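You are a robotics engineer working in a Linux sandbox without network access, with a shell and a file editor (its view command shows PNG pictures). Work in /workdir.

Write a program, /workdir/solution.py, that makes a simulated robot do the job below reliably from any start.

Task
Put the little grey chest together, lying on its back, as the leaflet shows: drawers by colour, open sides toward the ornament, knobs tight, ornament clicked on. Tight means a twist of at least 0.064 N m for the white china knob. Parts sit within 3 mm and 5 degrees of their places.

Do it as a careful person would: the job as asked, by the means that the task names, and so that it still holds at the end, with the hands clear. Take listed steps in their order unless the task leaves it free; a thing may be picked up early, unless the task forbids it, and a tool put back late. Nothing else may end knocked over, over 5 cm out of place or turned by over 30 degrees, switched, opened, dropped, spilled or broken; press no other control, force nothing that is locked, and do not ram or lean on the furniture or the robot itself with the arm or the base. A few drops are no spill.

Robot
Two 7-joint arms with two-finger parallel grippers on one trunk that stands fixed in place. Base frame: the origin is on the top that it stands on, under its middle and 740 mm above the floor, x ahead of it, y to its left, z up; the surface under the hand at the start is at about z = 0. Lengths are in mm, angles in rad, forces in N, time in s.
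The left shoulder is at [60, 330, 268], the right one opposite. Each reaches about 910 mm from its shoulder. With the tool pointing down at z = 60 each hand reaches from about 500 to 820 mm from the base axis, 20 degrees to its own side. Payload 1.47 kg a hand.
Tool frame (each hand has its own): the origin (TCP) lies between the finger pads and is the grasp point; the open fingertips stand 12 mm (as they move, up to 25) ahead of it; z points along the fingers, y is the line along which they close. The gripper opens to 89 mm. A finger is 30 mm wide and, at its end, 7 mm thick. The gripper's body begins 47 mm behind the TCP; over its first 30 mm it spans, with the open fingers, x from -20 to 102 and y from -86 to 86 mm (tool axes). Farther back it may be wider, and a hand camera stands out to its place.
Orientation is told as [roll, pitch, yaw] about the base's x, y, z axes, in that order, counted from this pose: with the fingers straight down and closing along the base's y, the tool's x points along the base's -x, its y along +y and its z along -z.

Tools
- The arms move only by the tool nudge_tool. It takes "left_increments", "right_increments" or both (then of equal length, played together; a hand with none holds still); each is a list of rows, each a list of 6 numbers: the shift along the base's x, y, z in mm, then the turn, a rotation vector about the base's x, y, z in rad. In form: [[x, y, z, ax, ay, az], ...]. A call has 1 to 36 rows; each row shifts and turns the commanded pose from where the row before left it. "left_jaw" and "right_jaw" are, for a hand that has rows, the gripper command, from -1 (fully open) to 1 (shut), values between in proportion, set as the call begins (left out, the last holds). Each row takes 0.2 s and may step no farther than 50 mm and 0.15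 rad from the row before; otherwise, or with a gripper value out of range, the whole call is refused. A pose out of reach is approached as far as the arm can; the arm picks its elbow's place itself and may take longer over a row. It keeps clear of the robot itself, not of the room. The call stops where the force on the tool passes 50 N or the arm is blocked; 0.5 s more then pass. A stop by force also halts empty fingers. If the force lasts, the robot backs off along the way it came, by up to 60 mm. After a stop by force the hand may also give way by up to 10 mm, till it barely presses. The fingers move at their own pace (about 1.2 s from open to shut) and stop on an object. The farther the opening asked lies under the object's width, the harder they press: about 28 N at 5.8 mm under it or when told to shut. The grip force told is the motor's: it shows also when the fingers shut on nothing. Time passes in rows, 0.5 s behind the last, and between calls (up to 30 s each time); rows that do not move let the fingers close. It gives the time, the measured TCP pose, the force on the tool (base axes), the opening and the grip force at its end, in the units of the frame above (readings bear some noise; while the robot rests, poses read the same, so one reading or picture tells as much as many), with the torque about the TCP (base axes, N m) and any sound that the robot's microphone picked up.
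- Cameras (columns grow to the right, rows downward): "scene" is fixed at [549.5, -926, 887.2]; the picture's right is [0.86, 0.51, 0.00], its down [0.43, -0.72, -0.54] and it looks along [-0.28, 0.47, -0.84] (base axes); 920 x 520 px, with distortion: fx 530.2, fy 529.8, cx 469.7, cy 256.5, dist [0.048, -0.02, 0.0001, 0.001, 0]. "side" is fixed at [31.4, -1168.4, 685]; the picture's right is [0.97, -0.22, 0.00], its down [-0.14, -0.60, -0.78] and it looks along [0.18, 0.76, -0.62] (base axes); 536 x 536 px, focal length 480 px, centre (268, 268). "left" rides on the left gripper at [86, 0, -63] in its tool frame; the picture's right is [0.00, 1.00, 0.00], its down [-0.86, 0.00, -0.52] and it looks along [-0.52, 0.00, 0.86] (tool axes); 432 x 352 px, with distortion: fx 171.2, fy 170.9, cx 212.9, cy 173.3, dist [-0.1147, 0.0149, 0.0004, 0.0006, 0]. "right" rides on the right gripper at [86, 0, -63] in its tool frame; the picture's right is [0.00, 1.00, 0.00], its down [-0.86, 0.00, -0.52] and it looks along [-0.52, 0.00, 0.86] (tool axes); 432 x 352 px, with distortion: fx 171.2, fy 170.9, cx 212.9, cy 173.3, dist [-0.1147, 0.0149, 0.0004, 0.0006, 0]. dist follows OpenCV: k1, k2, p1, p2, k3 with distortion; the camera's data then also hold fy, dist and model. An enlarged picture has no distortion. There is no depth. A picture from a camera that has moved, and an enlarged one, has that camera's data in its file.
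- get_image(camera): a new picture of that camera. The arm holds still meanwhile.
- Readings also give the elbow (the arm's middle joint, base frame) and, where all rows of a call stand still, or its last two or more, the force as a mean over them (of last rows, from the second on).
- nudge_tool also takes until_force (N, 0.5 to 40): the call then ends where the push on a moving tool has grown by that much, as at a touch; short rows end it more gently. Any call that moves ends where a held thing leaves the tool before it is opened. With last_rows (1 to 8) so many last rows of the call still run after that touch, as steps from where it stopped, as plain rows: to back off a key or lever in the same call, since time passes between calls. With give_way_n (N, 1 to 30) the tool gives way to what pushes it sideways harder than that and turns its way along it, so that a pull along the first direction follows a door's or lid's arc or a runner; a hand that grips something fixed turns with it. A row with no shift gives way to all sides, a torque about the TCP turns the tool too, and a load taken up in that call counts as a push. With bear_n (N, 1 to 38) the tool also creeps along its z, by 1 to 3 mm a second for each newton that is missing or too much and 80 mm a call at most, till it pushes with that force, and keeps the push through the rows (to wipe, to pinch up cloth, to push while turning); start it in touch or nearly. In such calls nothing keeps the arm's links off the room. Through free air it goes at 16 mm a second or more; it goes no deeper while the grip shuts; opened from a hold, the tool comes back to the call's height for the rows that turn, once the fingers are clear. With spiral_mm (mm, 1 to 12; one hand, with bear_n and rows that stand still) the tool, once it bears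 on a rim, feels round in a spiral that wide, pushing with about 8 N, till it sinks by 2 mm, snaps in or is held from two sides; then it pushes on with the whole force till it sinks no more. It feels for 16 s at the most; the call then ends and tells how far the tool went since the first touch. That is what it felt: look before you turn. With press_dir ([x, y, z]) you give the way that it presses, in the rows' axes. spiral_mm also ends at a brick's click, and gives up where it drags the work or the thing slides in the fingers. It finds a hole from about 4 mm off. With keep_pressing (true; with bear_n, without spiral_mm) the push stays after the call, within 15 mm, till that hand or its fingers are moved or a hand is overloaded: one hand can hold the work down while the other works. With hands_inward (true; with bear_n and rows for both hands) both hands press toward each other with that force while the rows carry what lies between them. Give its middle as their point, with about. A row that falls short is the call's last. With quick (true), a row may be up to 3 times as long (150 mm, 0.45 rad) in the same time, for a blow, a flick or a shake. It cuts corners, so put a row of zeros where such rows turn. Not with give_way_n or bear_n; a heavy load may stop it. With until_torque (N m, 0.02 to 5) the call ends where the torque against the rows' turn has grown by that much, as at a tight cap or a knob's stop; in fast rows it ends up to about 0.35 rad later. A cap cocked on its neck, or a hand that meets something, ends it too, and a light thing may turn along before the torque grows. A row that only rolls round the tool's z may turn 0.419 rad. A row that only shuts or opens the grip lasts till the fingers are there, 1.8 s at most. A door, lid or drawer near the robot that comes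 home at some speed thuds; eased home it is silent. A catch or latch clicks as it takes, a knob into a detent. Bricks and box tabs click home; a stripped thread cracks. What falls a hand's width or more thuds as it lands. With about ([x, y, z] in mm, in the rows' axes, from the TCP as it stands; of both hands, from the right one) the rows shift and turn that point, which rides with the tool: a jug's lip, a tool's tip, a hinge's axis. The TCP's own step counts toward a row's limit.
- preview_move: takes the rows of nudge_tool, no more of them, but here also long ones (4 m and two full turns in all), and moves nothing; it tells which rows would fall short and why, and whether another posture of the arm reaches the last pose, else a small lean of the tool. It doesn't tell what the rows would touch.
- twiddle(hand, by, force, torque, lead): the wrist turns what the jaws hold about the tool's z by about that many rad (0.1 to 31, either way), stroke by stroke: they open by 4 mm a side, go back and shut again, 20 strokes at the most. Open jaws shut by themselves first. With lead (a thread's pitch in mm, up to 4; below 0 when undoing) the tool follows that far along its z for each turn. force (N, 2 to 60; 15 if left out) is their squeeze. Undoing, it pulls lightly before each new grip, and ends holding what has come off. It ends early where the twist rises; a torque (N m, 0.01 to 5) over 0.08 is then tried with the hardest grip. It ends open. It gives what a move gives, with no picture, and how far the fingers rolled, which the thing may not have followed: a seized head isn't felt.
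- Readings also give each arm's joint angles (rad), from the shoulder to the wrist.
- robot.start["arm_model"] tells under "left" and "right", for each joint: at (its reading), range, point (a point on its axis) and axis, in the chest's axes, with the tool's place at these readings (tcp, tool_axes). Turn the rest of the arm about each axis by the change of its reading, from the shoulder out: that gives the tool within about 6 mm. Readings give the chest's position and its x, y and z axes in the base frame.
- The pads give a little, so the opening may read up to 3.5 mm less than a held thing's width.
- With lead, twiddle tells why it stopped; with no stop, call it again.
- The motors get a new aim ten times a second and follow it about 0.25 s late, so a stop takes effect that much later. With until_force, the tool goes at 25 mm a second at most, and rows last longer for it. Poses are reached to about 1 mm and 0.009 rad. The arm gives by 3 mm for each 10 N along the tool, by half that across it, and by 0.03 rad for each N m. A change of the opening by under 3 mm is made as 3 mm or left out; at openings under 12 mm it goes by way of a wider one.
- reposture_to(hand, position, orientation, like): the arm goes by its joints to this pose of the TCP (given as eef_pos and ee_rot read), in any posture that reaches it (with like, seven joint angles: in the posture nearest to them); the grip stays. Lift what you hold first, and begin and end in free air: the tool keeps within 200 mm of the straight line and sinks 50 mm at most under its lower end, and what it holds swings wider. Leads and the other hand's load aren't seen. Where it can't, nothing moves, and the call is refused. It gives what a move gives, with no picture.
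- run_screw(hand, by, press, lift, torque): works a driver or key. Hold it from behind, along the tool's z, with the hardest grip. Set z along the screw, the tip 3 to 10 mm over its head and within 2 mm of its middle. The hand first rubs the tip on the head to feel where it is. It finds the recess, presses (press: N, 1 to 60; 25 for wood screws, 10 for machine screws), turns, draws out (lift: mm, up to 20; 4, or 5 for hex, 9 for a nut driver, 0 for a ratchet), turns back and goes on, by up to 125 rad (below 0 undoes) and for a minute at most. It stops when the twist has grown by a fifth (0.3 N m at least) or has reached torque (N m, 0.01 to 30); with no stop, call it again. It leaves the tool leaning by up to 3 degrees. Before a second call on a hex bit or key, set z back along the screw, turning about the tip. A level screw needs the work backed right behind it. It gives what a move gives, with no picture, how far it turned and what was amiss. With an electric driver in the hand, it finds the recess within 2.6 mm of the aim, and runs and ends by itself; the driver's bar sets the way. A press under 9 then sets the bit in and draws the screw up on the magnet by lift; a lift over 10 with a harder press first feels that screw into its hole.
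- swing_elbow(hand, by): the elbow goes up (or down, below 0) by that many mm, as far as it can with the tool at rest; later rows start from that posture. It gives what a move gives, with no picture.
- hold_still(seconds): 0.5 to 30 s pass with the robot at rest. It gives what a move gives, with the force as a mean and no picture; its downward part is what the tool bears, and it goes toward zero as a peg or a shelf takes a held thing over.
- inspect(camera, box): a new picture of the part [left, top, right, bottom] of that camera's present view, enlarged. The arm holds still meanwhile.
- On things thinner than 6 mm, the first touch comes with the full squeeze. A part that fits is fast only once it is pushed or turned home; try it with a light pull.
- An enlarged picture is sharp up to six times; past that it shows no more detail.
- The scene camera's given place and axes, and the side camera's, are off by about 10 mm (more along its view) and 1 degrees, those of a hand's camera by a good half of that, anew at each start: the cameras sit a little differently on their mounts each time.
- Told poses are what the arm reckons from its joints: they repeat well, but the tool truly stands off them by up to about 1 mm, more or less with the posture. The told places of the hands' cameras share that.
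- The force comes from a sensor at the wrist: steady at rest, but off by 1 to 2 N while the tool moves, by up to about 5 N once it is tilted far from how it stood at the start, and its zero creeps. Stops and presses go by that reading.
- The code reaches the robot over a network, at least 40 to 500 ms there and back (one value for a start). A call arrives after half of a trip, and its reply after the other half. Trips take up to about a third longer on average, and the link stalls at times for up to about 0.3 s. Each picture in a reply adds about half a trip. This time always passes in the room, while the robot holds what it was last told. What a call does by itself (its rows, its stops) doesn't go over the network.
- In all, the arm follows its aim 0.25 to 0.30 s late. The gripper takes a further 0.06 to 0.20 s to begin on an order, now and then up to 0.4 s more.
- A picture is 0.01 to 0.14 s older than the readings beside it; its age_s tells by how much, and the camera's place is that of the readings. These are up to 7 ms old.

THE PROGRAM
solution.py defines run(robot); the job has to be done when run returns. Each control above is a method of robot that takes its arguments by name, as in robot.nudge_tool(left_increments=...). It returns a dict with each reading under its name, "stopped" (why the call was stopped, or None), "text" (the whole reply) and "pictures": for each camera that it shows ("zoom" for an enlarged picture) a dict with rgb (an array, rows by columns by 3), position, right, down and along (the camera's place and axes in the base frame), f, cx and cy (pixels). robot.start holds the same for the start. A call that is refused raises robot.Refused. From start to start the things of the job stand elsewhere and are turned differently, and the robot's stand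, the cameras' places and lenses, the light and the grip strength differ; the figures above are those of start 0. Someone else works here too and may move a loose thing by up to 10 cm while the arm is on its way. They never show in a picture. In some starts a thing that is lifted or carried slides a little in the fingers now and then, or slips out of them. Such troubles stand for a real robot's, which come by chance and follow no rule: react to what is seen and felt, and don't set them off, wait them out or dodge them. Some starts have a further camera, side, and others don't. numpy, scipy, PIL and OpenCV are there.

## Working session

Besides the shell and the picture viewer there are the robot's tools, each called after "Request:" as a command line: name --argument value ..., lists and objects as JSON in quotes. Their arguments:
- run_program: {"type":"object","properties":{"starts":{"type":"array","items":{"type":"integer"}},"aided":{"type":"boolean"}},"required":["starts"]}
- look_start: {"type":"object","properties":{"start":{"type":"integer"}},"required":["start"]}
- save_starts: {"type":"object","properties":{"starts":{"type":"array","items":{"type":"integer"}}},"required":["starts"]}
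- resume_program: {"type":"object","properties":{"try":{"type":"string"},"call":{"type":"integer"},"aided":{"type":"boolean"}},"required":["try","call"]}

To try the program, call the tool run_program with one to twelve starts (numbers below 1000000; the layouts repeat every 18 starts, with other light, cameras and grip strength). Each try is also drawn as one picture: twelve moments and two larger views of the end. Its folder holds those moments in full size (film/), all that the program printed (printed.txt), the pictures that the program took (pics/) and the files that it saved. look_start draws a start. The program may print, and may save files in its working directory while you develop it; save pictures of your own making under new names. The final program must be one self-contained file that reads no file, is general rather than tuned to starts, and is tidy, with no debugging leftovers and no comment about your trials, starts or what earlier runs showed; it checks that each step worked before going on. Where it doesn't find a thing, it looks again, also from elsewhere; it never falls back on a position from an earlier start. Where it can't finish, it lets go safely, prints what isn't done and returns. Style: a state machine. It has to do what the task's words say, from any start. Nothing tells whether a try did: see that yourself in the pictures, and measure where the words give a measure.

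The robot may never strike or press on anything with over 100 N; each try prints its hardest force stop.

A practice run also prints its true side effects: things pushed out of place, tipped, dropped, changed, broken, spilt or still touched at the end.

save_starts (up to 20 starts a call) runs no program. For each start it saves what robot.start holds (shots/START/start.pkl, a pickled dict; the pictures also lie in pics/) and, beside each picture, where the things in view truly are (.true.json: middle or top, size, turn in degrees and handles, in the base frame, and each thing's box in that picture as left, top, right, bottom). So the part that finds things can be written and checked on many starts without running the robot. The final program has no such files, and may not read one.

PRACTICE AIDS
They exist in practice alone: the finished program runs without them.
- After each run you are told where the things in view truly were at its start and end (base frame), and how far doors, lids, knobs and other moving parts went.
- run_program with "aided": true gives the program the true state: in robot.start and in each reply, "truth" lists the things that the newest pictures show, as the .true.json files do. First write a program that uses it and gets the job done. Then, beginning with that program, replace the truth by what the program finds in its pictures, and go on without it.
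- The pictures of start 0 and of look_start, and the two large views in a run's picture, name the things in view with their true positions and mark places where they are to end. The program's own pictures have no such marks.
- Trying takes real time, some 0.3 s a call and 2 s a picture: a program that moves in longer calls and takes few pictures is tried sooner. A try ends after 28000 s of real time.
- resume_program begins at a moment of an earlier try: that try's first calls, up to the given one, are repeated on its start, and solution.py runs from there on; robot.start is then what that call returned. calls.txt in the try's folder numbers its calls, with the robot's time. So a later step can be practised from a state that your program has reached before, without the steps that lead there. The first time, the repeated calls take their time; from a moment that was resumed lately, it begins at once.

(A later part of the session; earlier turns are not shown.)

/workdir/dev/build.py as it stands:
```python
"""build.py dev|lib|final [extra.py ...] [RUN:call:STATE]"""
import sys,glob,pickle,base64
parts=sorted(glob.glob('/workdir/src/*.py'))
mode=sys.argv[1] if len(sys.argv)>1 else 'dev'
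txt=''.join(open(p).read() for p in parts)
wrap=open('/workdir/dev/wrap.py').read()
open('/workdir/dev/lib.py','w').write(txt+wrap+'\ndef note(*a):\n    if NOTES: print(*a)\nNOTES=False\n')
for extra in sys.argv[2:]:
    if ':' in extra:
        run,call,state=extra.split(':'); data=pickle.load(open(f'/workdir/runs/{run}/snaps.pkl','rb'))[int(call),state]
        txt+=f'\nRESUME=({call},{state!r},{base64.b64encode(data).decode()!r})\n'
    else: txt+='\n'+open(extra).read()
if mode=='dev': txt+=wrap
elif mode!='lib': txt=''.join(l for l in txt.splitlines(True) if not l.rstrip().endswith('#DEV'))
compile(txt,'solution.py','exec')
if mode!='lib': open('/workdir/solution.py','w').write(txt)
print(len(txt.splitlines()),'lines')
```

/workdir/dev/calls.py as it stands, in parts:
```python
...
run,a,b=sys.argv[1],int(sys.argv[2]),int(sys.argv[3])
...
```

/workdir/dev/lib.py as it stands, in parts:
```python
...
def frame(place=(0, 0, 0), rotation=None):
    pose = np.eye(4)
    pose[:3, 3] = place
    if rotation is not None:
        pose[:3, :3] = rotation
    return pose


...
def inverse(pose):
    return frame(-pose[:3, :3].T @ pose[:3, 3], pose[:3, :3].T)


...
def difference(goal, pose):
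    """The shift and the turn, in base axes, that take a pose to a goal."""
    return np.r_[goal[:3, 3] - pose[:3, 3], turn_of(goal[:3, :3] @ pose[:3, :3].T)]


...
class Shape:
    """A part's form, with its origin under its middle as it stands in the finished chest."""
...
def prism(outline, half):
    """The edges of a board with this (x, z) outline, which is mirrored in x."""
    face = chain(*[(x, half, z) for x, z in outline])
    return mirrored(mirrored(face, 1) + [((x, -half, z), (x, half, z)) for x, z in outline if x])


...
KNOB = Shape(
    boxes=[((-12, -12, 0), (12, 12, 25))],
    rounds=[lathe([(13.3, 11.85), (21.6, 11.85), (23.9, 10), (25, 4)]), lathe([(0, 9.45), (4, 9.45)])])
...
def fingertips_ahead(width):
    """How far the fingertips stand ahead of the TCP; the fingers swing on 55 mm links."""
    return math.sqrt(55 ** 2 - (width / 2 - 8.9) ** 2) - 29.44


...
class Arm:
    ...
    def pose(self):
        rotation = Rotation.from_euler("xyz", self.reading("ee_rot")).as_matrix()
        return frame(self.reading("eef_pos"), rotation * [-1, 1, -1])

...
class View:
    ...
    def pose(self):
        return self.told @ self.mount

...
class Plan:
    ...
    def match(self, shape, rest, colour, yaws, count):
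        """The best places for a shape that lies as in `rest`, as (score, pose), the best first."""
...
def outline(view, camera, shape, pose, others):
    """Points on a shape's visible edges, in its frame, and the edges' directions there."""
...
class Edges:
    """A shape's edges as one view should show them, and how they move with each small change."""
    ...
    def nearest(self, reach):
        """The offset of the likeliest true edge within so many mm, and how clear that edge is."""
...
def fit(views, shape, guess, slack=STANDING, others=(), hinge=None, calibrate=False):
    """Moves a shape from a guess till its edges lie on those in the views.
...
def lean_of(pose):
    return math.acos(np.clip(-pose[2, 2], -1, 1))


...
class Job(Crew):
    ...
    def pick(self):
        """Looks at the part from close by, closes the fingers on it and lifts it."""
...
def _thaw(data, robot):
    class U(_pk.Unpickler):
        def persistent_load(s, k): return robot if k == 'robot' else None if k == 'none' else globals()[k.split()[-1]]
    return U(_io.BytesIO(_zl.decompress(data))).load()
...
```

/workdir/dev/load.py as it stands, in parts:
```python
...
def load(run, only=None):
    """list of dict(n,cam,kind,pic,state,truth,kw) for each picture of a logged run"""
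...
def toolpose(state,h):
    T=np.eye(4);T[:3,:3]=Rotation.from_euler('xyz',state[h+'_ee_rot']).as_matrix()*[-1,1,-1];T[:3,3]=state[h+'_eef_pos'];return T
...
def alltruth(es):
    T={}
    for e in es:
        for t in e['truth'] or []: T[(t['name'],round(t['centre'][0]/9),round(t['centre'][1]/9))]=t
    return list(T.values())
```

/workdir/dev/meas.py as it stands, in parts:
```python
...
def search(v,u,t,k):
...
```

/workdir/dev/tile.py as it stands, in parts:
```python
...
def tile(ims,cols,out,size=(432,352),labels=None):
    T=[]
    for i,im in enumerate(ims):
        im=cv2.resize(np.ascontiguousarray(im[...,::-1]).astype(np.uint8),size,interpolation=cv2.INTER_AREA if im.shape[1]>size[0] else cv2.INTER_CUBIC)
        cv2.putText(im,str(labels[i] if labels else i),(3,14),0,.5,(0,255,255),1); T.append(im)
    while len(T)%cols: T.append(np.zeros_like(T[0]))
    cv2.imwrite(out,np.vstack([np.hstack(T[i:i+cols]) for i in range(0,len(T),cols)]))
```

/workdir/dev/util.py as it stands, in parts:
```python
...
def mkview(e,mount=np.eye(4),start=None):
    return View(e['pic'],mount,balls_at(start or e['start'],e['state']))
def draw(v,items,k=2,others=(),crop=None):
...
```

View /workdir/v/a.png

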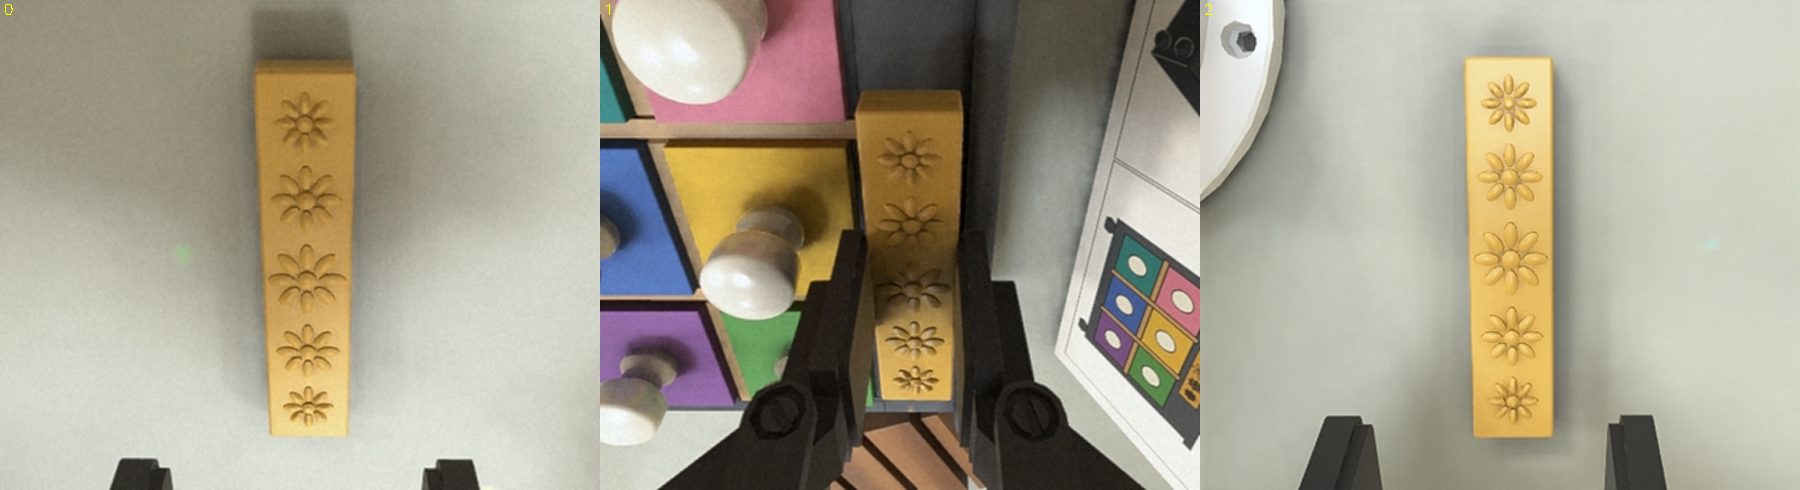

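```bash
cd /workdir/dev && python build.py lib && cat > t23.py <<'E'
from util import *
import re
np.set_printoptions(suppress=True,linewidth=200,precision=2)
def states(run):
    snaps=pickle.load(open(f'/workdir/runs/{run}/snaps.pkl','rb'))
    L=re.findall(r'\[\d+s n(\d+) c(\d+) r\d+\] (\w+) ?(.*)',open(f'/workdir/runs/{run}/notes.txt').read())
    for i,((n,c,st,name),(n2,*_)) in enumerate(zip(L,L[1:])):
        yield st,name,L[i-1][2],L[i-2][2],(lambda c=c,st=st:lib._thaw(snaps[int(c),st],None)),(lambda n=n,n2=n2:load('/workdir/runs/'+run,lambda e:int(n)<e['n']<=int(n2)))
def orn(a,b,h): return Shape(boxes=[((-a,-b,0),(a,b,h))],lines=prism([(0,0),(a,0),(a,h),(0,h)],b))
if __name__=='__main__':
  G=[]
  for run in ['020_start48','020_start37','020_start39']:
    k=0
    for st,name,p1,p2,J,es in states(run):
        if name=='ornament' and st=='AIM' and p1=='CARRY' and p2=='PICK' and k<3:
            k+=1; J=J(); es=es(); arm=J['arm']; e=[e for e in es if e['kind']=='zoom'][0]
            T=toolpose(e['state'],arm.name); G.append((run[-2:],[mkview(e,arm.mount)],T,arm.held))
  pickle.dump(G,open('/tmp/G.pkl','wb'))
  for dims in ((49.75,10.7,11),(50,11,11),(50,11,12),(50,10.8,12),(50,11,13)):
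    S=orn(*dims); print(dims)
    for r,V,T,held in G:
        hinge=T@frame(Z*(fingertips_ahead(22)-6))
        f=fit(V,S,T@held,np.array([2.1,2.1,.05,.001,.001,.004]),hinge=hinge); v=V[0]
        E=Edges(v,v.pose,S,f.pose,(),f.pose); o,c=E.nearest(1.5); p,t=outline(v,v.pose,S,f.pose,()); near=np.sign((inverse(f.pose)@v.pose)[0,3])
        def m(mask,ax): 
            mask=mask&(c>.3); return np.median((o/E.by_pose[:,ax]*np.sign(p[:,ax]))[mask]) if mask.sum()>1 else np.nan
        ends=abs(t[:,1])>.9; side=(abs(t[:,0])>.9)&(p[:,2]>5)
        g=fit(V,S,f.pose,np.array([3,.5,3,.001,.002,.004]),hinge=hinge)
        with np.errstate(all='ignore'): print('  ',r,np.array([m(ends&(p[:,0]*near>0)&(p[:,2]<1),0),m(ends&(p[:,0]*near>0)&(p[:,2]>1),0),m(ends&(p[:,0]*near<0),0),(m(side&(p[:,0]*near>0)&(p[:,1]>0),1)+m(side&(p[:,0]*near>0)&(p[:,1]<0),1))/2,(m(side&(p[:,0]*near<0)&(p[:,1]>0),1)+m(side&(p[:,0]*near<0)&(p[:,1]<0),1))/2]),round(f.support,2),difference(inverse(T)@f.pose,held)[:3],difference(inverse(T)@g.pose,held)[:3],round(g.support,2))
E
python t23.py
```

```text
1744 lines
(49.75, 10.7, 11)
   48 [-0.08  0.14  1.05  0.46  0.27] 0.75 [ 0.33 -0.03 -0.  ] [ 0.81  0.2  -0.93] 0.84
   48 [-0.18  0.23 -1.81  0.03  0.11] 0.86 [ 1.18  0.45 -0.  ] [0.74 0.31 1.24] 0.97
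   37 [-0.1   0.15  1.14  0.41  0.36] 0.79 [ 0.17  1.45 -0.  ] [ 0.69  1.84 -1.19] 0.96
   37 [-0.41  0.03   nan  0.23   nan] 0.74 [ 0.48  0.87 -0.  ] [ 0.6   0.73 -1.55] 0.82
   37 [-0.15  0.18   nan  0.32   nan] 0.76 [-0.1   0.25 -0.  ] [ 0.5   0.61 -2.09] 0.9
   39 [-0.13  0.14  2.37  0.42   nan] 0.79 [-0.22  0.12  0.  ] [ 1.06  0.67 -2.41] 0.99
   39 [-0.15  0.16  1.92  0.36   nan] 0.71 [-0.33  0.06 -0.  ] [ 0.74  0.49 -1.99] 0.99
   39 [-0.18  0.15  2.1   0.36  0.23] 0.74 [ 0.08  0.11 -0.  ] [ 1.27  0.58 -2.16] 0.99
(50, 11, 11)
   48 [-0.07  0.16  0.48  0.16 -0.05] 0.99 [ 0.06  0.3  -0.01] [ 0.31  0.34 -0.46] 0.99
   48 [-0.12  0.31 -2.42 -0.26 -0.18] 0.69 [0.84 0.29 0.01] [-0.07  0.36  2.04] 0.97
   37 [-0.08  0.17  0.58  0.11   nan] 1.0 [-0.1   1.84 -0.01] [ 0.13  1.86 -0.55] 1.0
   37 [-0.02  0.42   nan -0.07   nan] 0.77 [-0.16  0.65  0.01] [-0.35  0.61  0.55] 1.0
   37 [-0.1   0.24   nan  0.02   nan] 1.0 [-0.41  0.54  0.  ] [-0.41  0.53 -0.01] 1.0
   39 [-0.14  0.13  1.92  0.13   nan] 0.87 [-0.45  0.48 -0.01] [ 0.06  0.68 -1.4 ] 0.99
   39 [-0.16  0.15  1.44  0.07   nan] 0.89 [-0.56  0.37 -0.  ] [-0.25  0.5  -0.97] 0.99
   39 [-0.19  0.14  1.62  0.08   nan] 0.88 [-0.16  0.42 -0.  ] [ 0.18  0.57 -1.08] 0.99
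(50, 11, 12)
   48 [-0.73  0.01 -0.47  0.04 -0.16] 0.81 [0.72 0.41 0.01] [0.5  0.36 0.39] 0.81
   48 [ 0.13  0.95   nan -0.39 -0.3 ] 0.67 [ 0.62  0.86 -0.  ] [-0.7   0.36  3.26] 0.78
   37 [-0.64  0.02 -0.25 -0.01   nan] 0.83 [0.46 1.88 0.01] [0.3  1.87 0.3 ] 0.83
   37 [-0.07  0.78   nan -0.2    nan] 0.85 [-0.12  0.54  0.01] [-0.68  0.61  1.5 ] 0.96
   37 [-0.03  0.68   nan -0.11   nan] 0.94 [-0.48  0.61  0.02] [-0.78  0.58  0.83] 0.93
   39 [0.02 0.8  0.16 0.    nan] 0.81 [-0.63  0.64 -0.01] [-0.54  0.66 -0.14] 0.79
   39 [-0.06  0.74 -0.19 -0.05   nan] 0.79 [-0.67  0.51  0.01] [-0.82  0.47  0.26] 0.79
   39 [ 0.01  0.85 -0.15 -0.04   nan] 0.89 [-0.36  0.56  0.01] [-0.47  0.53  0.16] 0.93
(50, 10.8, 12)
   48 [-0.75 -0.01 -0.42  0.24  0.03] 0.81 [0.75 0.33 0.  ] [0.73 0.33 0.11] 0.81
   48 [ 0.15  0.86   nan -0.2  -0.1 ] 0.84 [0.59 0.51 0.01] [0.47 0.37 2.5 ] 0.83
   37 [-0.64  0.01 -0.24  0.2    nan] 0.82 [0.47 1.86 0.  ] [0.41 1.85 0.15] 0.82
   37 [-0.08  0.77   nan -0.01   nan] 0.97 [-0.11  0.69  0.  ] [-0.16  0.68  0.09] 0.97
   37 [-0.05  0.69   nan  0.08   nan] 0.92 [-0.45  0.59 -0.01] [-0.28  0.62 -0.52] 0.92
   39 [0.02 0.79 0.16 0.2   nan] 0.79 [-0.62  0.45 -0.01] [ 0.69  0.67 -1.02] 0.85
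   39 [-0.06  0.74 -0.19  0.14   nan] 0.79 [-0.66  0.39 -0.  ] [ 0.4   0.49 -0.63] 0.88
   39 [ 0.01  0.85 -0.14  0.15   nan] 0.89 [-0.35  0.45 -0.  ] [-0.26  0.47 -0.17] 0.95
(50, 11, 13)
   48 [ 0.    1.22 -1.38 -0.1  -0.29] 0.65 [-0.02  0.53  0.01] [0.52 0.37 1.38] 0.82
   48 [-0.18  0.11  2.54  0.03 -0.44] 0.76 [ 0.92  1.09 -0.  ] [ 1.7   1.29 -1.75] 0.93
   37 [ 0.06  1.13 -2.45 -0.12   nan] 0.84 [-0.24  1.94  0.  ] [-0.93  1.86  1.98] 0.99
   37 [-0.06  0.51   nan -0.35   nan] 0.9 [-0.12  1.09  0.  ] [-1.    0.65  2.3 ] 0.97
   37 [ 0.01  0.55   nan -0.26   nan] 0.78 [-0.51  0.4   0.01] [-1.13  0.54  1.71] 0.95
   39 [-1.28 -0.01 -0.09 -0.12   nan] 0.86 [0.67 0.77 0.01] [-1.11  0.63  1.11] 0.99
   39 [-0.03  0.04 -1.83 -0.17   nan] 0.86 [-0.7   0.61  0.01] [-1.4   0.45  1.55] 0.99
   39 [-0.07  0.04 -1.7  -0.17   nan] 0.87 [-0.28  0.69  0.01] [-0.97  0.5   1.45] 0.99
```

```bash
cd /workdir && cat > dev/st.py <<'E'
import sys,re,glob,collections
for f in sorted(glob.glob(f'/workdir/runs/{sys.argv[1]}*/notes.txt')):
    part='';tries=collections.Counter(); out=[]
    for l in open(f):
        m=re.match(r'\[(\d+)s.*\] (\w+) (.*)',l)
        if m:
            part=m[3]; st=m[2]
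            if st=='INSERT': tries[part]+=1
        elif len(sys.argv)>2 and re.search(sys.argv[2],l) and (len(sys.argv)<4 or re.search(sys.argv[3],part)): out.append('   '+part.replace("drawer's ",'')[:14].ljust(14)+re.sub(r'\s+',' ',l)[:170].replace('0.','.'))
    print(f.split('/')[-2],' '.join(str(v) for v in tries.values())); print('\n'.join(out)) if out else 0
E
python dev/st.py 020 'LOOSE|!!!' '^(?!orn)'
```

```text
020_start37 3 1 1 2 1 1 1 1 1 1 1 1 1 1 1 56
   long divider   held LOOSE .94 .94 133 [ .148 1.52 -.446 -. -.001 .004] [ .125 1.505 -.293 -.001 -. .004] 
   long divider   held LOOSE .96 .96 399 [-.092 1.511 -.476 -.001 -.001 .003] [-.134 1.529 -.552 -.001 -.002 .003] 
   right short di held LOOSE .67 .96 97 [ .146 .49 -.146 -. -. .002] [-.673 .476 -1.104 -.001 -.014 .003] 
   left short div held LOOSE .8 .96 342 [ 1.571 1.341 -.19 -.001 -.001 .001] [ .789 1.357 -1.002 -.001 -.013 .001] 
   green drawer   held LOOSE .66 .93 137 [ 2.762 -.954 .347 . -. -.001] [ .023 .182 4.347 . .001 -.001] 
   yellow drawer !!! PICK: the yellow drawer left the fingers 
   yellow drawer  held LOOSE .41 .96 138 [ .835 .093 -.265 . -. . ] [ 1.138 .092 4.229 . .006 -. ] 
   green knob     held LOOSE .9 .92 26 [ .004 .05 -.154 . . -. ] [-3.75 .013 1.614 . -.101 -. ] 
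   green knob     held LOOSE .82 .95 99 [-3.753 .565 1.642 -. -.101 -. ] [-.561 .677 .49 -. .009 -. ] 
   yellow knob   !!! SET_ASIDE: the right arm finds no way across 
   yellow knob   !!! SET_ASIDE: the right arm finds no way across 
   yellow knob   !!! SET_ASIDE: the right arm finds no way across 
   yellow knob   !!! SET_ASIDE: the right arm finds no way across 
   yellow knob   !!! SET_ASIDE: the right arm finds no way across 
   yellow knob    held LOOSE .9 .95 23 [ .196 .617 .081 -. . . ] [ .424 .549 1.392 . .091 -. ] 
   yellow knob    held LOOSE .83 .85 26 [-.603 .09 -.321 -. -. -. ] [-2.045 -.037 1.532 -. -. -. ] 
   pink knob      held LOOSE .82 .89 22 [-.267 .292 -.088 -. -. -. ] [-2.56 .281 3.108 -. .001 -. ] 
   blue knob      held LOOSE .91 .9 25 [ .001 -.007 -.473 . . -. ] [-2.018 -.1 2.521 -. .01 -. ] 
   blue knob      held LOOSE .82 .95 115 [-2.012 .367 2.421 -. .011 . ] [-.059 .557 -.024 -. .013 . ] 
   teal knob      held LOOSE .92 .92 22 [-.469 -.331 -.183 -. -. -. ] [-2.589 -.409 .212 -. -.095 -. ] 
   teal knob      held LOOSE .87 .98 117 [-1.986 -.339 .239 . -.095 . ] [ .589 -.303 -.853 . -.016 . ] 
   teal knob      held LOOSE .96 .96 112 [ .563 -.44 -.856 . -.015 . ] [ .788 -.429 -.57 . .022 -. ] 
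020_start39 1 1 1 1 1 1 1 1 1 1 1 1 1 1 1 49
   left short div held LOOSE .77 .94 306 [ 1.669 -.376 .08 -. -.002 .001] [ 1.216 -.368 -.199 -.001 -.009 .001] 
   green knob     held LOOSE .79 .85 26 [-.026 -.006 -.143 -. . . ] [-1.788 -.131 -.827 -. -.099 . ] 
   green knob     held LOOSE .83 .94 106 [-.433 .597 -1.057 . -.099 . ] [-.306 .4 -.167 -. .002 . ] 
   yellow knob    held LOOSE .65 .84 24 [ .126 -.459 -.546 -. . -. ] [-.361 -.368 1.952 -. .092 -. ] 
   yellow knob    held LOOSE .73 .93 97 [-1.236 .009 1.573 -. .092 . ] [-.376 .156 -.14 -. .004 . ] 
   yellow knob    held LOOSE .96 .94 95 [-.507 -.242 -.275 -. .004 -. ] [ .02 -.253 -.352 -. .045 . ] 
   blue knob      held LOOSE .9 .92 94 [-.165 .33 -.132 -. -. . ] [ .534 .289 -.317 -. .042 . ] 
   teal knob      held LOOSE .9 .93 24 [-.584 -.801 -.022 -. . -. ] [-4.608 -.689 2.195 . -.1 . ] 
   teal knob      held LOOSE .81 .98 119 [-4.507 -.542 2.037 . -.1 . ] [-1.223 -.672 .302 . -.013 . ] 
   teal knob      held LOOSE .94 .97 25 [-.802 -.927 .307 . -.013 . ] [-.001 -.889 .635 . .075 . ] 
   teal knob      held LOOSE .79 .93 117 [-1.22 -.949 .558 . .075 -. ] [-1.103 -.935 -.348 . -.001 -. ] 
020_start40 2 6 1 1 1 1 1 2 1 1 1 1 1 1
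   long divider   held LOOSE .58 .71 175 [ .61 .488 -.448 -. -. -.003] [ .499 .517 -1.223 -.001 -.007 -.003] 
   right short di!!! PICK: the right short divider left the fingers 
   right short di held LOOSE .54 .8 96 [ 1.775 .972 -.741 -. . .001] [ 1.73 1.294 6.194 -. .056 .002] 
   right short di held LOOSE .47 .74 97 [4.232 .236 6.156 . .056 .007] [5.082 .23 3.688 . .07 .007] 
   right short di held LOOSE .54 .65 452 [3.675 .869 3.773 .001 .07 .008] [-1.058 .837 .672 .001 .003 .01 ] 
   right short di held LOOSE .64 .77 99 [-1.149 .54 .664 .001 .003 .01 ] [-1.139 .45 -.565 .001 -.014 .01 ] 
   right short di held LOOSE .68 .83 445 [-1.769 .038 -.659 .001 -.014 .012] [-1.939 .024 -1.032 .001 -.018 .012] 
   right short di held LOOSE .73 .73 99 [-.803 .348 -.994 .001 -.018 .013] [-.696 .332 -.865 .001 -.015 .014] 
   right short di held LOOSE .8 .79 444 [-1.304 .69 -.932 .001 -.016 .012] [-1.628 .708 -.775 .001 -.02 .012] 
   right short di held LOOSE .82 .81 449 [-1.371 .843 -.793 .001 -.019 .01 ] [-1.337 .865 -.846 . -.019 .01 ] 
   left short div held LOOSE .63 .79 102 [-.292 -.459 -.569 . -. .003] [-.903 -.629 -2.896 . -.019 .006] 
   teal drawer   !!! PICK: the teal drawer left the fingers 
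   green knob     held LOOSE .62 .77 23 [-3.067 -.438 -.613 -. . . ] [ .093 -.02 4.014 -. . -. ] 
   green knob     held LOOSE .84 .87 95 [-.042 1.322 4.184 -. . -. ] [-.328 1.309 5.084 -. .047 -. ] 
   green knob     held LOOSE .79 .89 101 [-.654 1.474 4.956 . .047 . ] [-.321 1.394 3.898 . -.018 . ] 
   green knob     held LOOSE .84 .88 100 [-.342 1.173 3.851 . -.018 . ] [-.234 1.216 4.321 . .033 . ] 
   yellow knob    held LOOSE .73 .87 25 [ .289 1.092 -.111 -. -. . ] [-2.417 1.415 5.018 -. .098 . ] 
   yellow knob    held LOOSE .34 .87 23 [ 1.445 .92 -.069 -. -. -. ] [-2.471 .925 -.205 -. .094 -. ] 
   yellow knob    held LOOSE .79 .97 112 [-2.842 1.347 -.073 . .094 . ] [-3.313 1.285 -.414 . .004 . ] 
   pink knob      held LOOSE .43 .88 18 [ 1.411 -.701 -.705 -. -. -. ] [-2.994 -.645 -4.792 . -.099 . ] 
   pink knob      held LOOSE .79 .88 25 [1.27 .883 .059 . . . ] [1.404 1.025 1.377 . .092 . ] 
   pink knob      held LOOSE .78 .92 115 [.329 1.588 1.23 . .092 . ] [.648 1.543 .094 . .003 . ] 
   purple knob    held LOOSE .93 .92 24 [-.357 1.039 -.135 . -. . ] [-1.815 1.044 1.584 . . . ] 
   purple knob    held LOOSE .81 .93 102 [-1.97 1.351 1.594 . .001 . ] [ .268 1.275 -.787 . .032 -. ] 
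   blue knob      held LOOSE .38 .93 24 [ .681 -1.998 .147 . -. . ] [ 8.753 -1.188 -.358 -. .008 . ] 
   blue knob     !!! TIGHTEN: the right hand fell short: out of reach 
   blue knob     !!! PULL_OUT: the blue drawer's knob is not in its seat 
   blue knob     !!! PICK: no hand has room to take the blue drawer's knob to its seat 
   blue knob     !!! PICK: no hand has room to take the blue drawer's knob to its seat 
   blue knob     !!! PICK: no hand has room to take the blue drawer's knob to its seat 
   blue knob     !!! PICK: no hand has room to take the blue drawer's knob to its seat 
   blue knob     !!! PICK: no hand has room to take the blue drawer's knob to its seat 
   blue knob     !!! PICK: no hand has room to take the blue drawer's knob to its seat 
   blue knob     !!! PICK: no hand has room to take the blue drawer's knob to its seat 
   blue knob     !!! PICK: no hand has room to take the blue drawer's knob to its seat 
   blue knob     !!! PICK: no hand has room to take the blue drawer's knob to its seat 
   blue knob     !!! PICK: no hand has room to take the blue drawer's knob to its seat 
   blue knob     !!! PICK: no hand has room to take the blue drawer's knob to its seat 
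020_start48 1 1 2 1 1 1 1 1 1 1 1 1 1 1 1 9
   long divider   held LOOSE .77 .79 519 [-.332 -.366 -.576 -.001 -.001 -. ] [ 3.763 -.798 1.56 -. .061 .008] 
   long divider   held LOOSE .82 .91 176 [ 3.996 -.792 1.508 -. .062 .007] [-.406 -.783 -.794 -. -.006 .005] 
   long divider   held LOOSE .79 .81 517 [-.451 -.369 -.507 -.001 -.007 . ] [ 3.684 -.811 1.862 -. .057 .008] 
   long divider   held LOOSE .85 .93 178 [ 3.682 -.842 1.853 -. .057 .008] [-.919 -.814 -.23 -. -.013 .006] 
   long divider   held LOOSE .78 .79 516 [-1.016 -.557 -.224 -.001 -.012 .001] [ 3.75 -.917 1.868 -. .061 .009] 
   long divider  !!! AIM: the long divider cannot be made out in the fingers 
   long divider   held LOOSE .79 .89 176 [ 4.205 -.741 1.713 -. .061 .007] [-.097 -.756 -.855 -. -.005 .005] 
   long divider   held LOOSE .8 .81 520 [-.497 -.06 -.717 -. -.006 . ] [ 6.335 -.407 -.239 . .073 .009] 
   long divider   held LOOSE .81 .92 176 [ 6.417 -.445 -.284 . .073 .008] [-.432 -.479 -.81 . -.007 .004] 
   right short di held LOOSE .8 .95 97 [ 1.364 -.577 -.037 . . .006] [-.274 -.766 7.146 . -.008 .006] 
   right short di held LOOSE .8 .89 446 [-.142 .15 6.981 -. -.008 .01 ] [ .902 .214 5.264 -.001 -.004 .011] 
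   left short div held LOOSE .77 .91 103 [ .091 -.016 .273 . -. .003] [-.213 -.069 .718 . -.013 .005] 
   yellow knob    held LOOSE .73 .8 25 [ .163 .467 -.336 -. . -. ] [-1.536 .386 1.623 -. .005 -. ] 
   yellow knob    held LOOSE .75 .95 114 [-1.639 .378 1.523 -. .005 -. ] [ .202 .531 -.312 -. .024 . ] 
   blue knob      held LOOSE .89 .9 25 [ .159 -.357 -.379 -. . -. ] [-3.848 -.461 1.34 -. -.106 -. ] 
   blue knob      held LOOSE .81 .98 116 [-3.96 -.199 1.318 . -.106 . ] [-.119 -.061 -.478 -. .005 . ] 
   teal knob      held LOOSE .89 .96 27 [-.032 .251 -.323 -. -. . ] [-1.668 .295 1.452 . -.003 -. ] 
```

```bash
cd /workdir && awk '/NEXT purple drawer.s knob/{f=1} f' runs/020_start40/notes.txt | head -42 | cut -c1-220; python dev/st.py 020_start40 'seen|grip|mount|found|find' | cut -c1-150 | tail -52
```

```text
[1822s n732 c732 r1975] NEXT purple drawer's knob
[1822s n732 c732 r1975] PICK blue drawer's knob
   errand right [ 0.01 -0.7  -0.79  2.42  2.65 -1.29  0.02] 15 15 False [ 116. -511.    0.]
   seen 0.62 17 [ 0.365 -0.608  0.     0.     0.     0.   ]
   find blue drawer's knob [(0.71, 0.43, 18, [0.0, 0.0, 1.0])]
   grip 24.0 [-0.13  0.28 -0.13] [-0.2  1.3 -1.3]
[1847s n747 c747 r1995] CARRY blue drawer's knob
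   chest 0.75 347 [ 0.902  1.588  0.031  0.     0.    -0.005]
[1852s n751 c751 r2002] AIM blue drawer's knob
   held LOOSE 0.38 0.93 24 [ 0.681 -1.998  0.147  0.    -0.     0.   ] [ 8.753 -1.188 -0.358 -0.     0.008  0.   ]
   held firm 0.93 0.92 94 [ 8.796 -0.224 -0.447 -0.     0.009  0.   ] [ 8.971 -0.225 -0.534  0.     0.017  0.   ]
   chest 0.8 1096 [-0.87   0.18   1.113  0.002 -0.     0.004]
   drawer 0.85 179 [ 0.056 -0.1   -0.009  0.     0.    -0.002]
[1856s n755 c755 r2011] INSERT blue drawer's knob
   aimed [ 0.3  0.3  2.5  0.8  1.3 -0.9] [ 0.1  0.5 -1.4] [-0.1   0.03  0.  ]
   first False [ 0.3  0.3 -3.1  1.8  3.1 -0.9] [ 0.5  1.1 -0.6] [-0.2   0.07 -0.01]
[1863s n758 c758 r2018] TIGHTEN blue drawer's knob
   twiddle [    5.6     0.9    -3.8     8.1    -6.8 -2000.9] 2.007 2 None
   twiddle [   2.8   -1.6   -4.1  -14.4    1.  2613.3] 3.351 7 the arm has no room for the strokes
!!! TIGHTEN: the right hand fell short: out of reach
[1914s n762 c762 r2082] RECOVER blue drawer's knob
[1914s n762 c762 r2082] PULL_OUT blue drawer's knob
   press None -5.74 -5.74 [-0.4  4.8 -0.5] []
!!! PULL_OUT: the blue drawer's knob is not in its seat
[1920s n766 c766 r2093] RECOVER blue drawer's knob
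[1920s n766 c766 r2093] FIND_PART blue drawer's knob
   refused 3 [ 0.7  -0.26 -0.31  2.27  3.05 -1.13  3.08] [ 0.76 -0.48 -0.15  2.31  1.52  0.18  0.37]
   refused 2 [ 0.72 -0.36 -0.23  2.28  2.3  -0.47  1.71] [ 0.76 -0.48 -0.15  2.31  1.52  0.18  0.37]
   refused 1 [ 0.76 -0.42 -0.2   2.3   1.86 -0.15  1.09] [ 0.76 -0.48 -0.15  2.31  1.52  0.18  0.37]
   find blue drawer's knob [(0.78, 0.6, 20, [0.0, 0.0, -1.0]), (0.64, 0.52, 16, [0.0, 0.0, 1.0]), (0.5, 0.5, 17, [1.0, 0.0, 0.1])]
   found [  69. -409.   25.] [ 0.  0. -1.]
   find blue drawer's knob [(0.65, 0.73, 19, [0.0, 0.0, -1.0]), (0.55, 0.71, 18, [0.0, 0.0, 1.0]), (0.43, 0.58, 18, [1.0, 0.0, 0.1])]
   found [ -29. -298.   25.] [ 0.  0. -1.]
[1945s n782 c779 r2127] PICK blue drawer's knob
!!! PICK: no hand has room to take the blue drawer's knob to its seat
[1945s n782 c779 r2127] RECOVER blue drawer's knob
[1945s n782 c779 r2127] PICK blue drawer's knob
!!! PICK: no hand has room to take the blue drawer's knob to its seat
[1945s n782 c779 r2128] RECOVER blue drawer's knob
[1945s n782 c779 r2128] PICK blue drawer's knob
!!! PICK: no hand has room to take the blue drawer's knob to its seat
[1945s n782 c779 r2128] RECOVER blue drawer's knob
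   right short di find right short divider [(.64, .73, 78, [.0, .0, 1.0]), (.64, .72, 77, [.0, .0, 1.0]), (.62, .44, 79, [1.0, .0, .0]), (.62, .44, 79
   right short di found [ 418. -539. 3.] [ . -1. .] 
   right short di find right short divider [(.52, .59, 301, [.0, .0, 1.0]), (.52, .37, 183, [.0, .0, 1.0]), (.42, .41, 251, [.0, 1.0, .0]), (.41, .41,
   right short di found [ 374. -547. 8.] [. . 1.] 
   right short di seen .83 72 [-.717 -.221 . . . .013] 
   right short di grip 6.0 [-.4 .35 .74] [.9 .1 .4] 
   left short div seen .91 73 [ 4.534 .986 . . . -.006] 
   left short div grip 6.0 [ .49 -.41 .54] [ .5 .1 -.2] 
   green drawer   seen .85 78 [.858 .062 . . . .005] 
   green drawer   grip 56.4 [-.3 -.38 -.26] [ .3 -.1 .2] 
   yellow drawer  seen .96 97 [-.219 -.147 . . . .005] 
   yellow drawer  grip 56.4 [ .47 -.3 .09] [ .7 -.2 .4] 
   yellow drawer  seen .86 78 [ .88 -.164 . . . . ] 
   yellow drawer  grip 56.4 [ .43 -.02 -.16] [.2 .4 . ] 
   pink drawer    seen .86 80 [ .127 .538 . . . -.006] 
   pink drawer    grip 56.4 [ .05 -1.13 .14] [ .3 -.5 .6] 
   purple drawer  seen .79 78 [ .493 -.039 . . . -.008] 
   purple drawer  grip 56.4 [ .42 .19 -.26] [. .5 .4] 
   blue drawer    seen .82 78 [.388 .37 . . . .001] 
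   blue drawer    grip 56.4 [-.13 -.01 .14] [-.2 .4 -.5] 
   teal drawer    seen .84 80 [-.007 .488 . . . -.003] 
   teal drawer    grip 56.4 [ .32 .14 -.26] [. .1 1.1] 
   teal drawer    find teal drawer [(.75, .77, 118, [.0, 1.0, .0]), (.75, .49, 66, [.0, .0, 1.0]), (.71, .74, 83, [.0, -1.0, .0]), (.66, .53, 96, [-1.
   teal drawer    found [408. 5. 24.] [. 1. .] 
   teal drawer    find teal drawer [(.73, .83, 561, [.0, 1.0, .0]), (.68, .82, 326, [.0, -1.0, .0]), (.6, .64, 357, [-1.0, .0, .0]), (.6, .63, 341, [1
   teal drawer    found [409. 5. 24.] [. 1. .] 
   teal drawer    seen .91 119 [-.755 .655 . -. -. -.002] 
   teal drawer    grip 56.4 [-.19 .03 .51] [-.1 .4 .6] 
   teal drawer    seen .87 78 [ 1.079 -.695 . . . -.003] 
   teal drawer    grip 56.4 [-.03 .23 .34] [ .4 .5 -.3] 
   green knob     seen .79 18 [.091 .542 . . . . ] 
   green knob     grip 23.6 [.27 .35 .57] [ .3 .4 -1.1] 
   yellow knob    seen .85 19 [-1.325 -1.287 . . . .003] 
   yellow knob    grip 24.0 [-.79 -.46 .14] [ .8 .6 -.6] 
   yellow knob    seen .6 17 [3.465 4.191 . . . .005] 
   yellow knob    find yellow drawer's knob [(.79, .39, 17, [.0, .0, 1.0])] 
   yellow knob    grip 23.6 [-.19 .68 .07] [ .7 .2 -.9] 
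   pink knob      seen .73 16 [-.098 2.941 . . . -.004] 
   pink knob      grip 23.6 [-.65 .52 .72] [ .9 .3 -.6] 
   pink knob      seen .63 18 [-1.811 -1.321 . . . .006] 
   pink knob      find pink drawer's knob [(.77, .63, 18, [.0, .0, 1.0])] 
   pink knob      grip 23.6 [-.49 -.14 -.03] [ . .7 -1.1] 
   purple knob    seen .65 17 [-.046 -.731 . . . .001] 
   purple knob    find purple drawer's knob [(.6, .65, 17, [.0, .0, 1.0])] 
   purple knob    grip 24.0 [-.06 .25 .17] [ .4 1.2 -.8] 
   blue knob      seen .62 17 [ .365 -.608 . . . . ] 
   blue knob      find blue drawer's knob [(.71, .43, 18, [.0, .0, 1.0])] 
   blue knob      grip 24.0 [-.13 .28 -.13] [-.2 1.3 -1.3] 
   blue knob      find blue drawer's knob [(.78, .6, 20, [.0, .0, -1.0]), (.64, .52, 16, [.0, .0, 1.0]), (.5, .5, 17, [1.0, .0, .1])] 
   blue knob      found [ 69. -409. 25.] [ . . -1.] 
   blue knob      find blue drawer's knob [(.65, .73, 19, [.0, .0, -1.0]), (.55, .71, 18, [.0, .0, 1.0]), (.43, .58, 18, [1.0, .0, .1])] 
   blue knob      found [ -29. -298. 25.] [ . . -1.] 
```

```bash
cd /workdir/dev && cat > t24.py <<'E'
from t23 import *
RUNS=['020_start40','020_start48','020_start37','020_start39']
def picks(runs,word):
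    for run in runs:
        S=list(states(run))
        for (st,name,p1,p2,J,es),nx in zip(S,S[1:]):
            if st=='PICK' and word in name and nx[0] in('CARRY','SET_ASIDE'):
                J=nx[4](); es=es(); arm=J['arm']; part=J['part']
                tt=min([t for t in alltruth(es) if word in t['name']],key=lambda t:np.hypot(*(np.array(t['centre'][:2])-part.pose[:2,3])))
                yield run,name,J,es,[mkview(e,arm.mount) for e in es],tt
if __name__=='__main__':
  ims=[];K=[]
  for run,name,J,es,V,tt in picks(RUNS,'knob'):
    p=J['part'].pose; print(run[-2:],name,(p[:2,3]-tt['centre'][:2]).round(1),lean_of(J['errand'].pick.goal)); K.append((run[-2:],V,p,tt['centre']))
    if len(ims)<20: ims.append(draw(V[1],[(KNOB,p)],1,crop=True))
  pickle.dump(K,open('/tmp/K.pkl','wb'))
  tile(ims,5,'../v/a.png',(340,280))
E
python t24.py; cd ..; python dev/calls.py 020_start40 758 766 q | cut -c1-520
```

```text
40 green drawer's knob [ 0.8 -1.3] 0.0
40 yellow drawer's knob [0.3 0.2] 0.30000000000000016
40 yellow drawer's knob [ 7.2 -1.4] 0.0
40 pink drawer's knob [1.4 2.1] 0.8
40 pink drawer's knob [ 0.2 -0.9] 0.0
40 purple drawer's knob [-0.4 -1.2] 0.0
40 blue drawer's knob [ 8.5 -4.2] 0.0
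48 green drawer's knob [-1.   0.8] 0.0
48 yellow drawer's knob [-1.5  1.1] 0.0
48 pink drawer's knob [-0.9  0. ] 0.0
48 purple drawer's knob [0.5 0.3] 0.0
48 blue drawer's knob [-0.7  0.2] 0.0
48 teal drawer's knob [-3.2 -1. ] 0.5500000000000002
48 teal drawer's knob [-0.4  0.7] 0.0
37 green drawer's knob [ 0.  -1.4] 0.0
37 yellow drawer's knob [-1.8 -1.1] 0.30000000000000016
37 yellow drawer's knob [-0.3 -0.3] 0.0
37 pink drawer's knob [-1.9  0.9] 0.30000000000000016
37 pink drawer's knob [-0.4 -1.1] 0.0
37 purple drawer's knob [-1.5  0.4] 2.9802322387695312e-08
37 blue drawer's knob [ 0.4 -0.2] 1.4901161193847656e-08
37 teal drawer's knob [-0.2 -0.5] 0.0
39 green drawer's knob [-0.7 -0.7] 0.0
39 yellow drawer's knob [-1.3  0.1] 0.0
39 pink drawer's knob [-1.1  0.2] 0.0
39 purple drawer's knob [-1.7  0.7] 0.0
39 blue drawer's knob [ 0.1 -0.1] 0.0
39 teal drawer's knob [-1.4 -0.5] 2.1073424255447017e-08
758 nudge_t r 11r [ 0.   0.  -6.5][0 0 0] until_force=3 -> t1862.9 [297.8, -243.6, 118.1] [0.0, -0.005, 1.037] F[0.5, 1.1, -0.6] T[-0.2, 0.07, -0.01] w24.0 q[ 1.88 -0.36 -1.31  2.48  2.66 -0.82 -0.1 ] right joints allow a turn about the tool's z of: [3.491, -3.665] | stopped in row 11 (right hand): the force on the tool changed by as much as was asked; the commanded pose now lies on the row's line, as far along as the tool got
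759 twiddle r {'hand': 'right', 'by': 2, 'lead': 1.0, 'torque': 0.12} -> t1871.1 [298.0, -253.0, 117.3] [0.006, -0.002, -0.963] F[0.5, 1.2, -1.2] T[-0.2, 0.07, -0.01] w35.2 q[ 1.2  -0.09 -0.84  2.46  3.04 -0.74  1.4 ] fingers rolled: 2.007 | strokes: 2
760 nudge_t r 17r [-4.14  1.52  0.45][  -7    2 2002] until_force=15 -> t1875.2 [294.2, -251.3, 117.2] [0.005, 0.004, 1.038] F[0.4, 0.8, -1.5] T[-0.15, 0.05, -0.01] w35.2 q[ 1.5  -0.14 -1.1   2.46  2.97 -0.76 -0.5 ] right joints allow a turn about the tool's z of: [3.665, -3.665]
761 twiddle r {'hand': 'right', 'by': 12, 'lead': 1.0, 'torque': 0.12} -> t1912.9 [295.4, -249.1, 117.5] [-0.007, 0.008, -2.632] F[-0.1, 4.0, -1.4] T[0.01, 0.04, -0.01] w23.6 q[ 1.02 -0.08 -0.66  2.46  3.08 -0.74  3.03] fingers rolled: 3.351 | strokes: 7 | stopped: the arm has no room for the strokes
762 nudge_t r 22r [-1.54 -2.38  0.  ][    1    14 -2613] until_force=15 -> t1913.8 [295.4, -249.1, 117.6] [-0.007, 0.008, -2.632] F[-0.1, 4.0, -1.2] T[0.0, 0.04, 0.0] w23.6 q[ 1.02 -0.08 -0.66  2.46  3.08 -0.74  3.03] right hand out of reach, approached as far as the arm can: row 1 (row 1: joint 5, 7 at its end (1 is at the shoulder); short by 1.0 mm and 0.122 rad) | right joints allow a turn about the tool's z of: [0.0, -6.283]
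763 nudge_t r 3r [ 0.    0.   20.32][0 0 0]  -> t1915.1 [295.9, -249.9, 136.7] [-0.004, 0.005, -2.632] F[-0.1, 3.3, -3.0] T[0.06, 0.05, -0.02] w23.6 q[ 0.97 -0.12 -0.6   2.44  3.05 -0.8   3.07] right joints allow a turn about the tool's z of: [0.0, -6.283]
764 nudge_t r 1r [-1.74 -2.06  0.49][-9  3  0] until_force=15 -> t1916.0 [295.1, -251.2, 138.6] [0.0, 0.006, -2.632] F[0.7, 4.8, -1.8] T[0.13, -0.03, -0.01] w23.6 q[ 0.92 -0.13 -0.55  2.44  3.05 -0.81  3.07] right joints allow a turn about the tool's z of: [0.0, -6.283]
765 nudge_t r 1r [0. 0. 0.][0 0 0] right_jaw=1.0 -> t1916.8 [295.0, -251.2, 138.6] [0.0, 0.005, -2.632] F[0.5, 4.9, -1.7] T[0.12, -0.02, -0.02] w23.6 q[ 0.92 -0.13 -0.55  2.44  3.05 -0.81  3.07] right joints allow a turn about the tool's z of: [0.0, -6.283]
766 nudge_t r 14r [  0.     0.   -19.52][0 0 0] until_force=4 -> t1920.3 [294.9, -251.3, 119.1] [0.002, 0.004, -2.63] F[-0.4, 4.8, -0.5] T[0.02, 0.02, -0.01] w23.6 q[ 0.92 -0.08 -0.56  2.46  3.08 -0.75  3.04] right joints allow a turn about the tool's z of: [0.0, -6.283]
```

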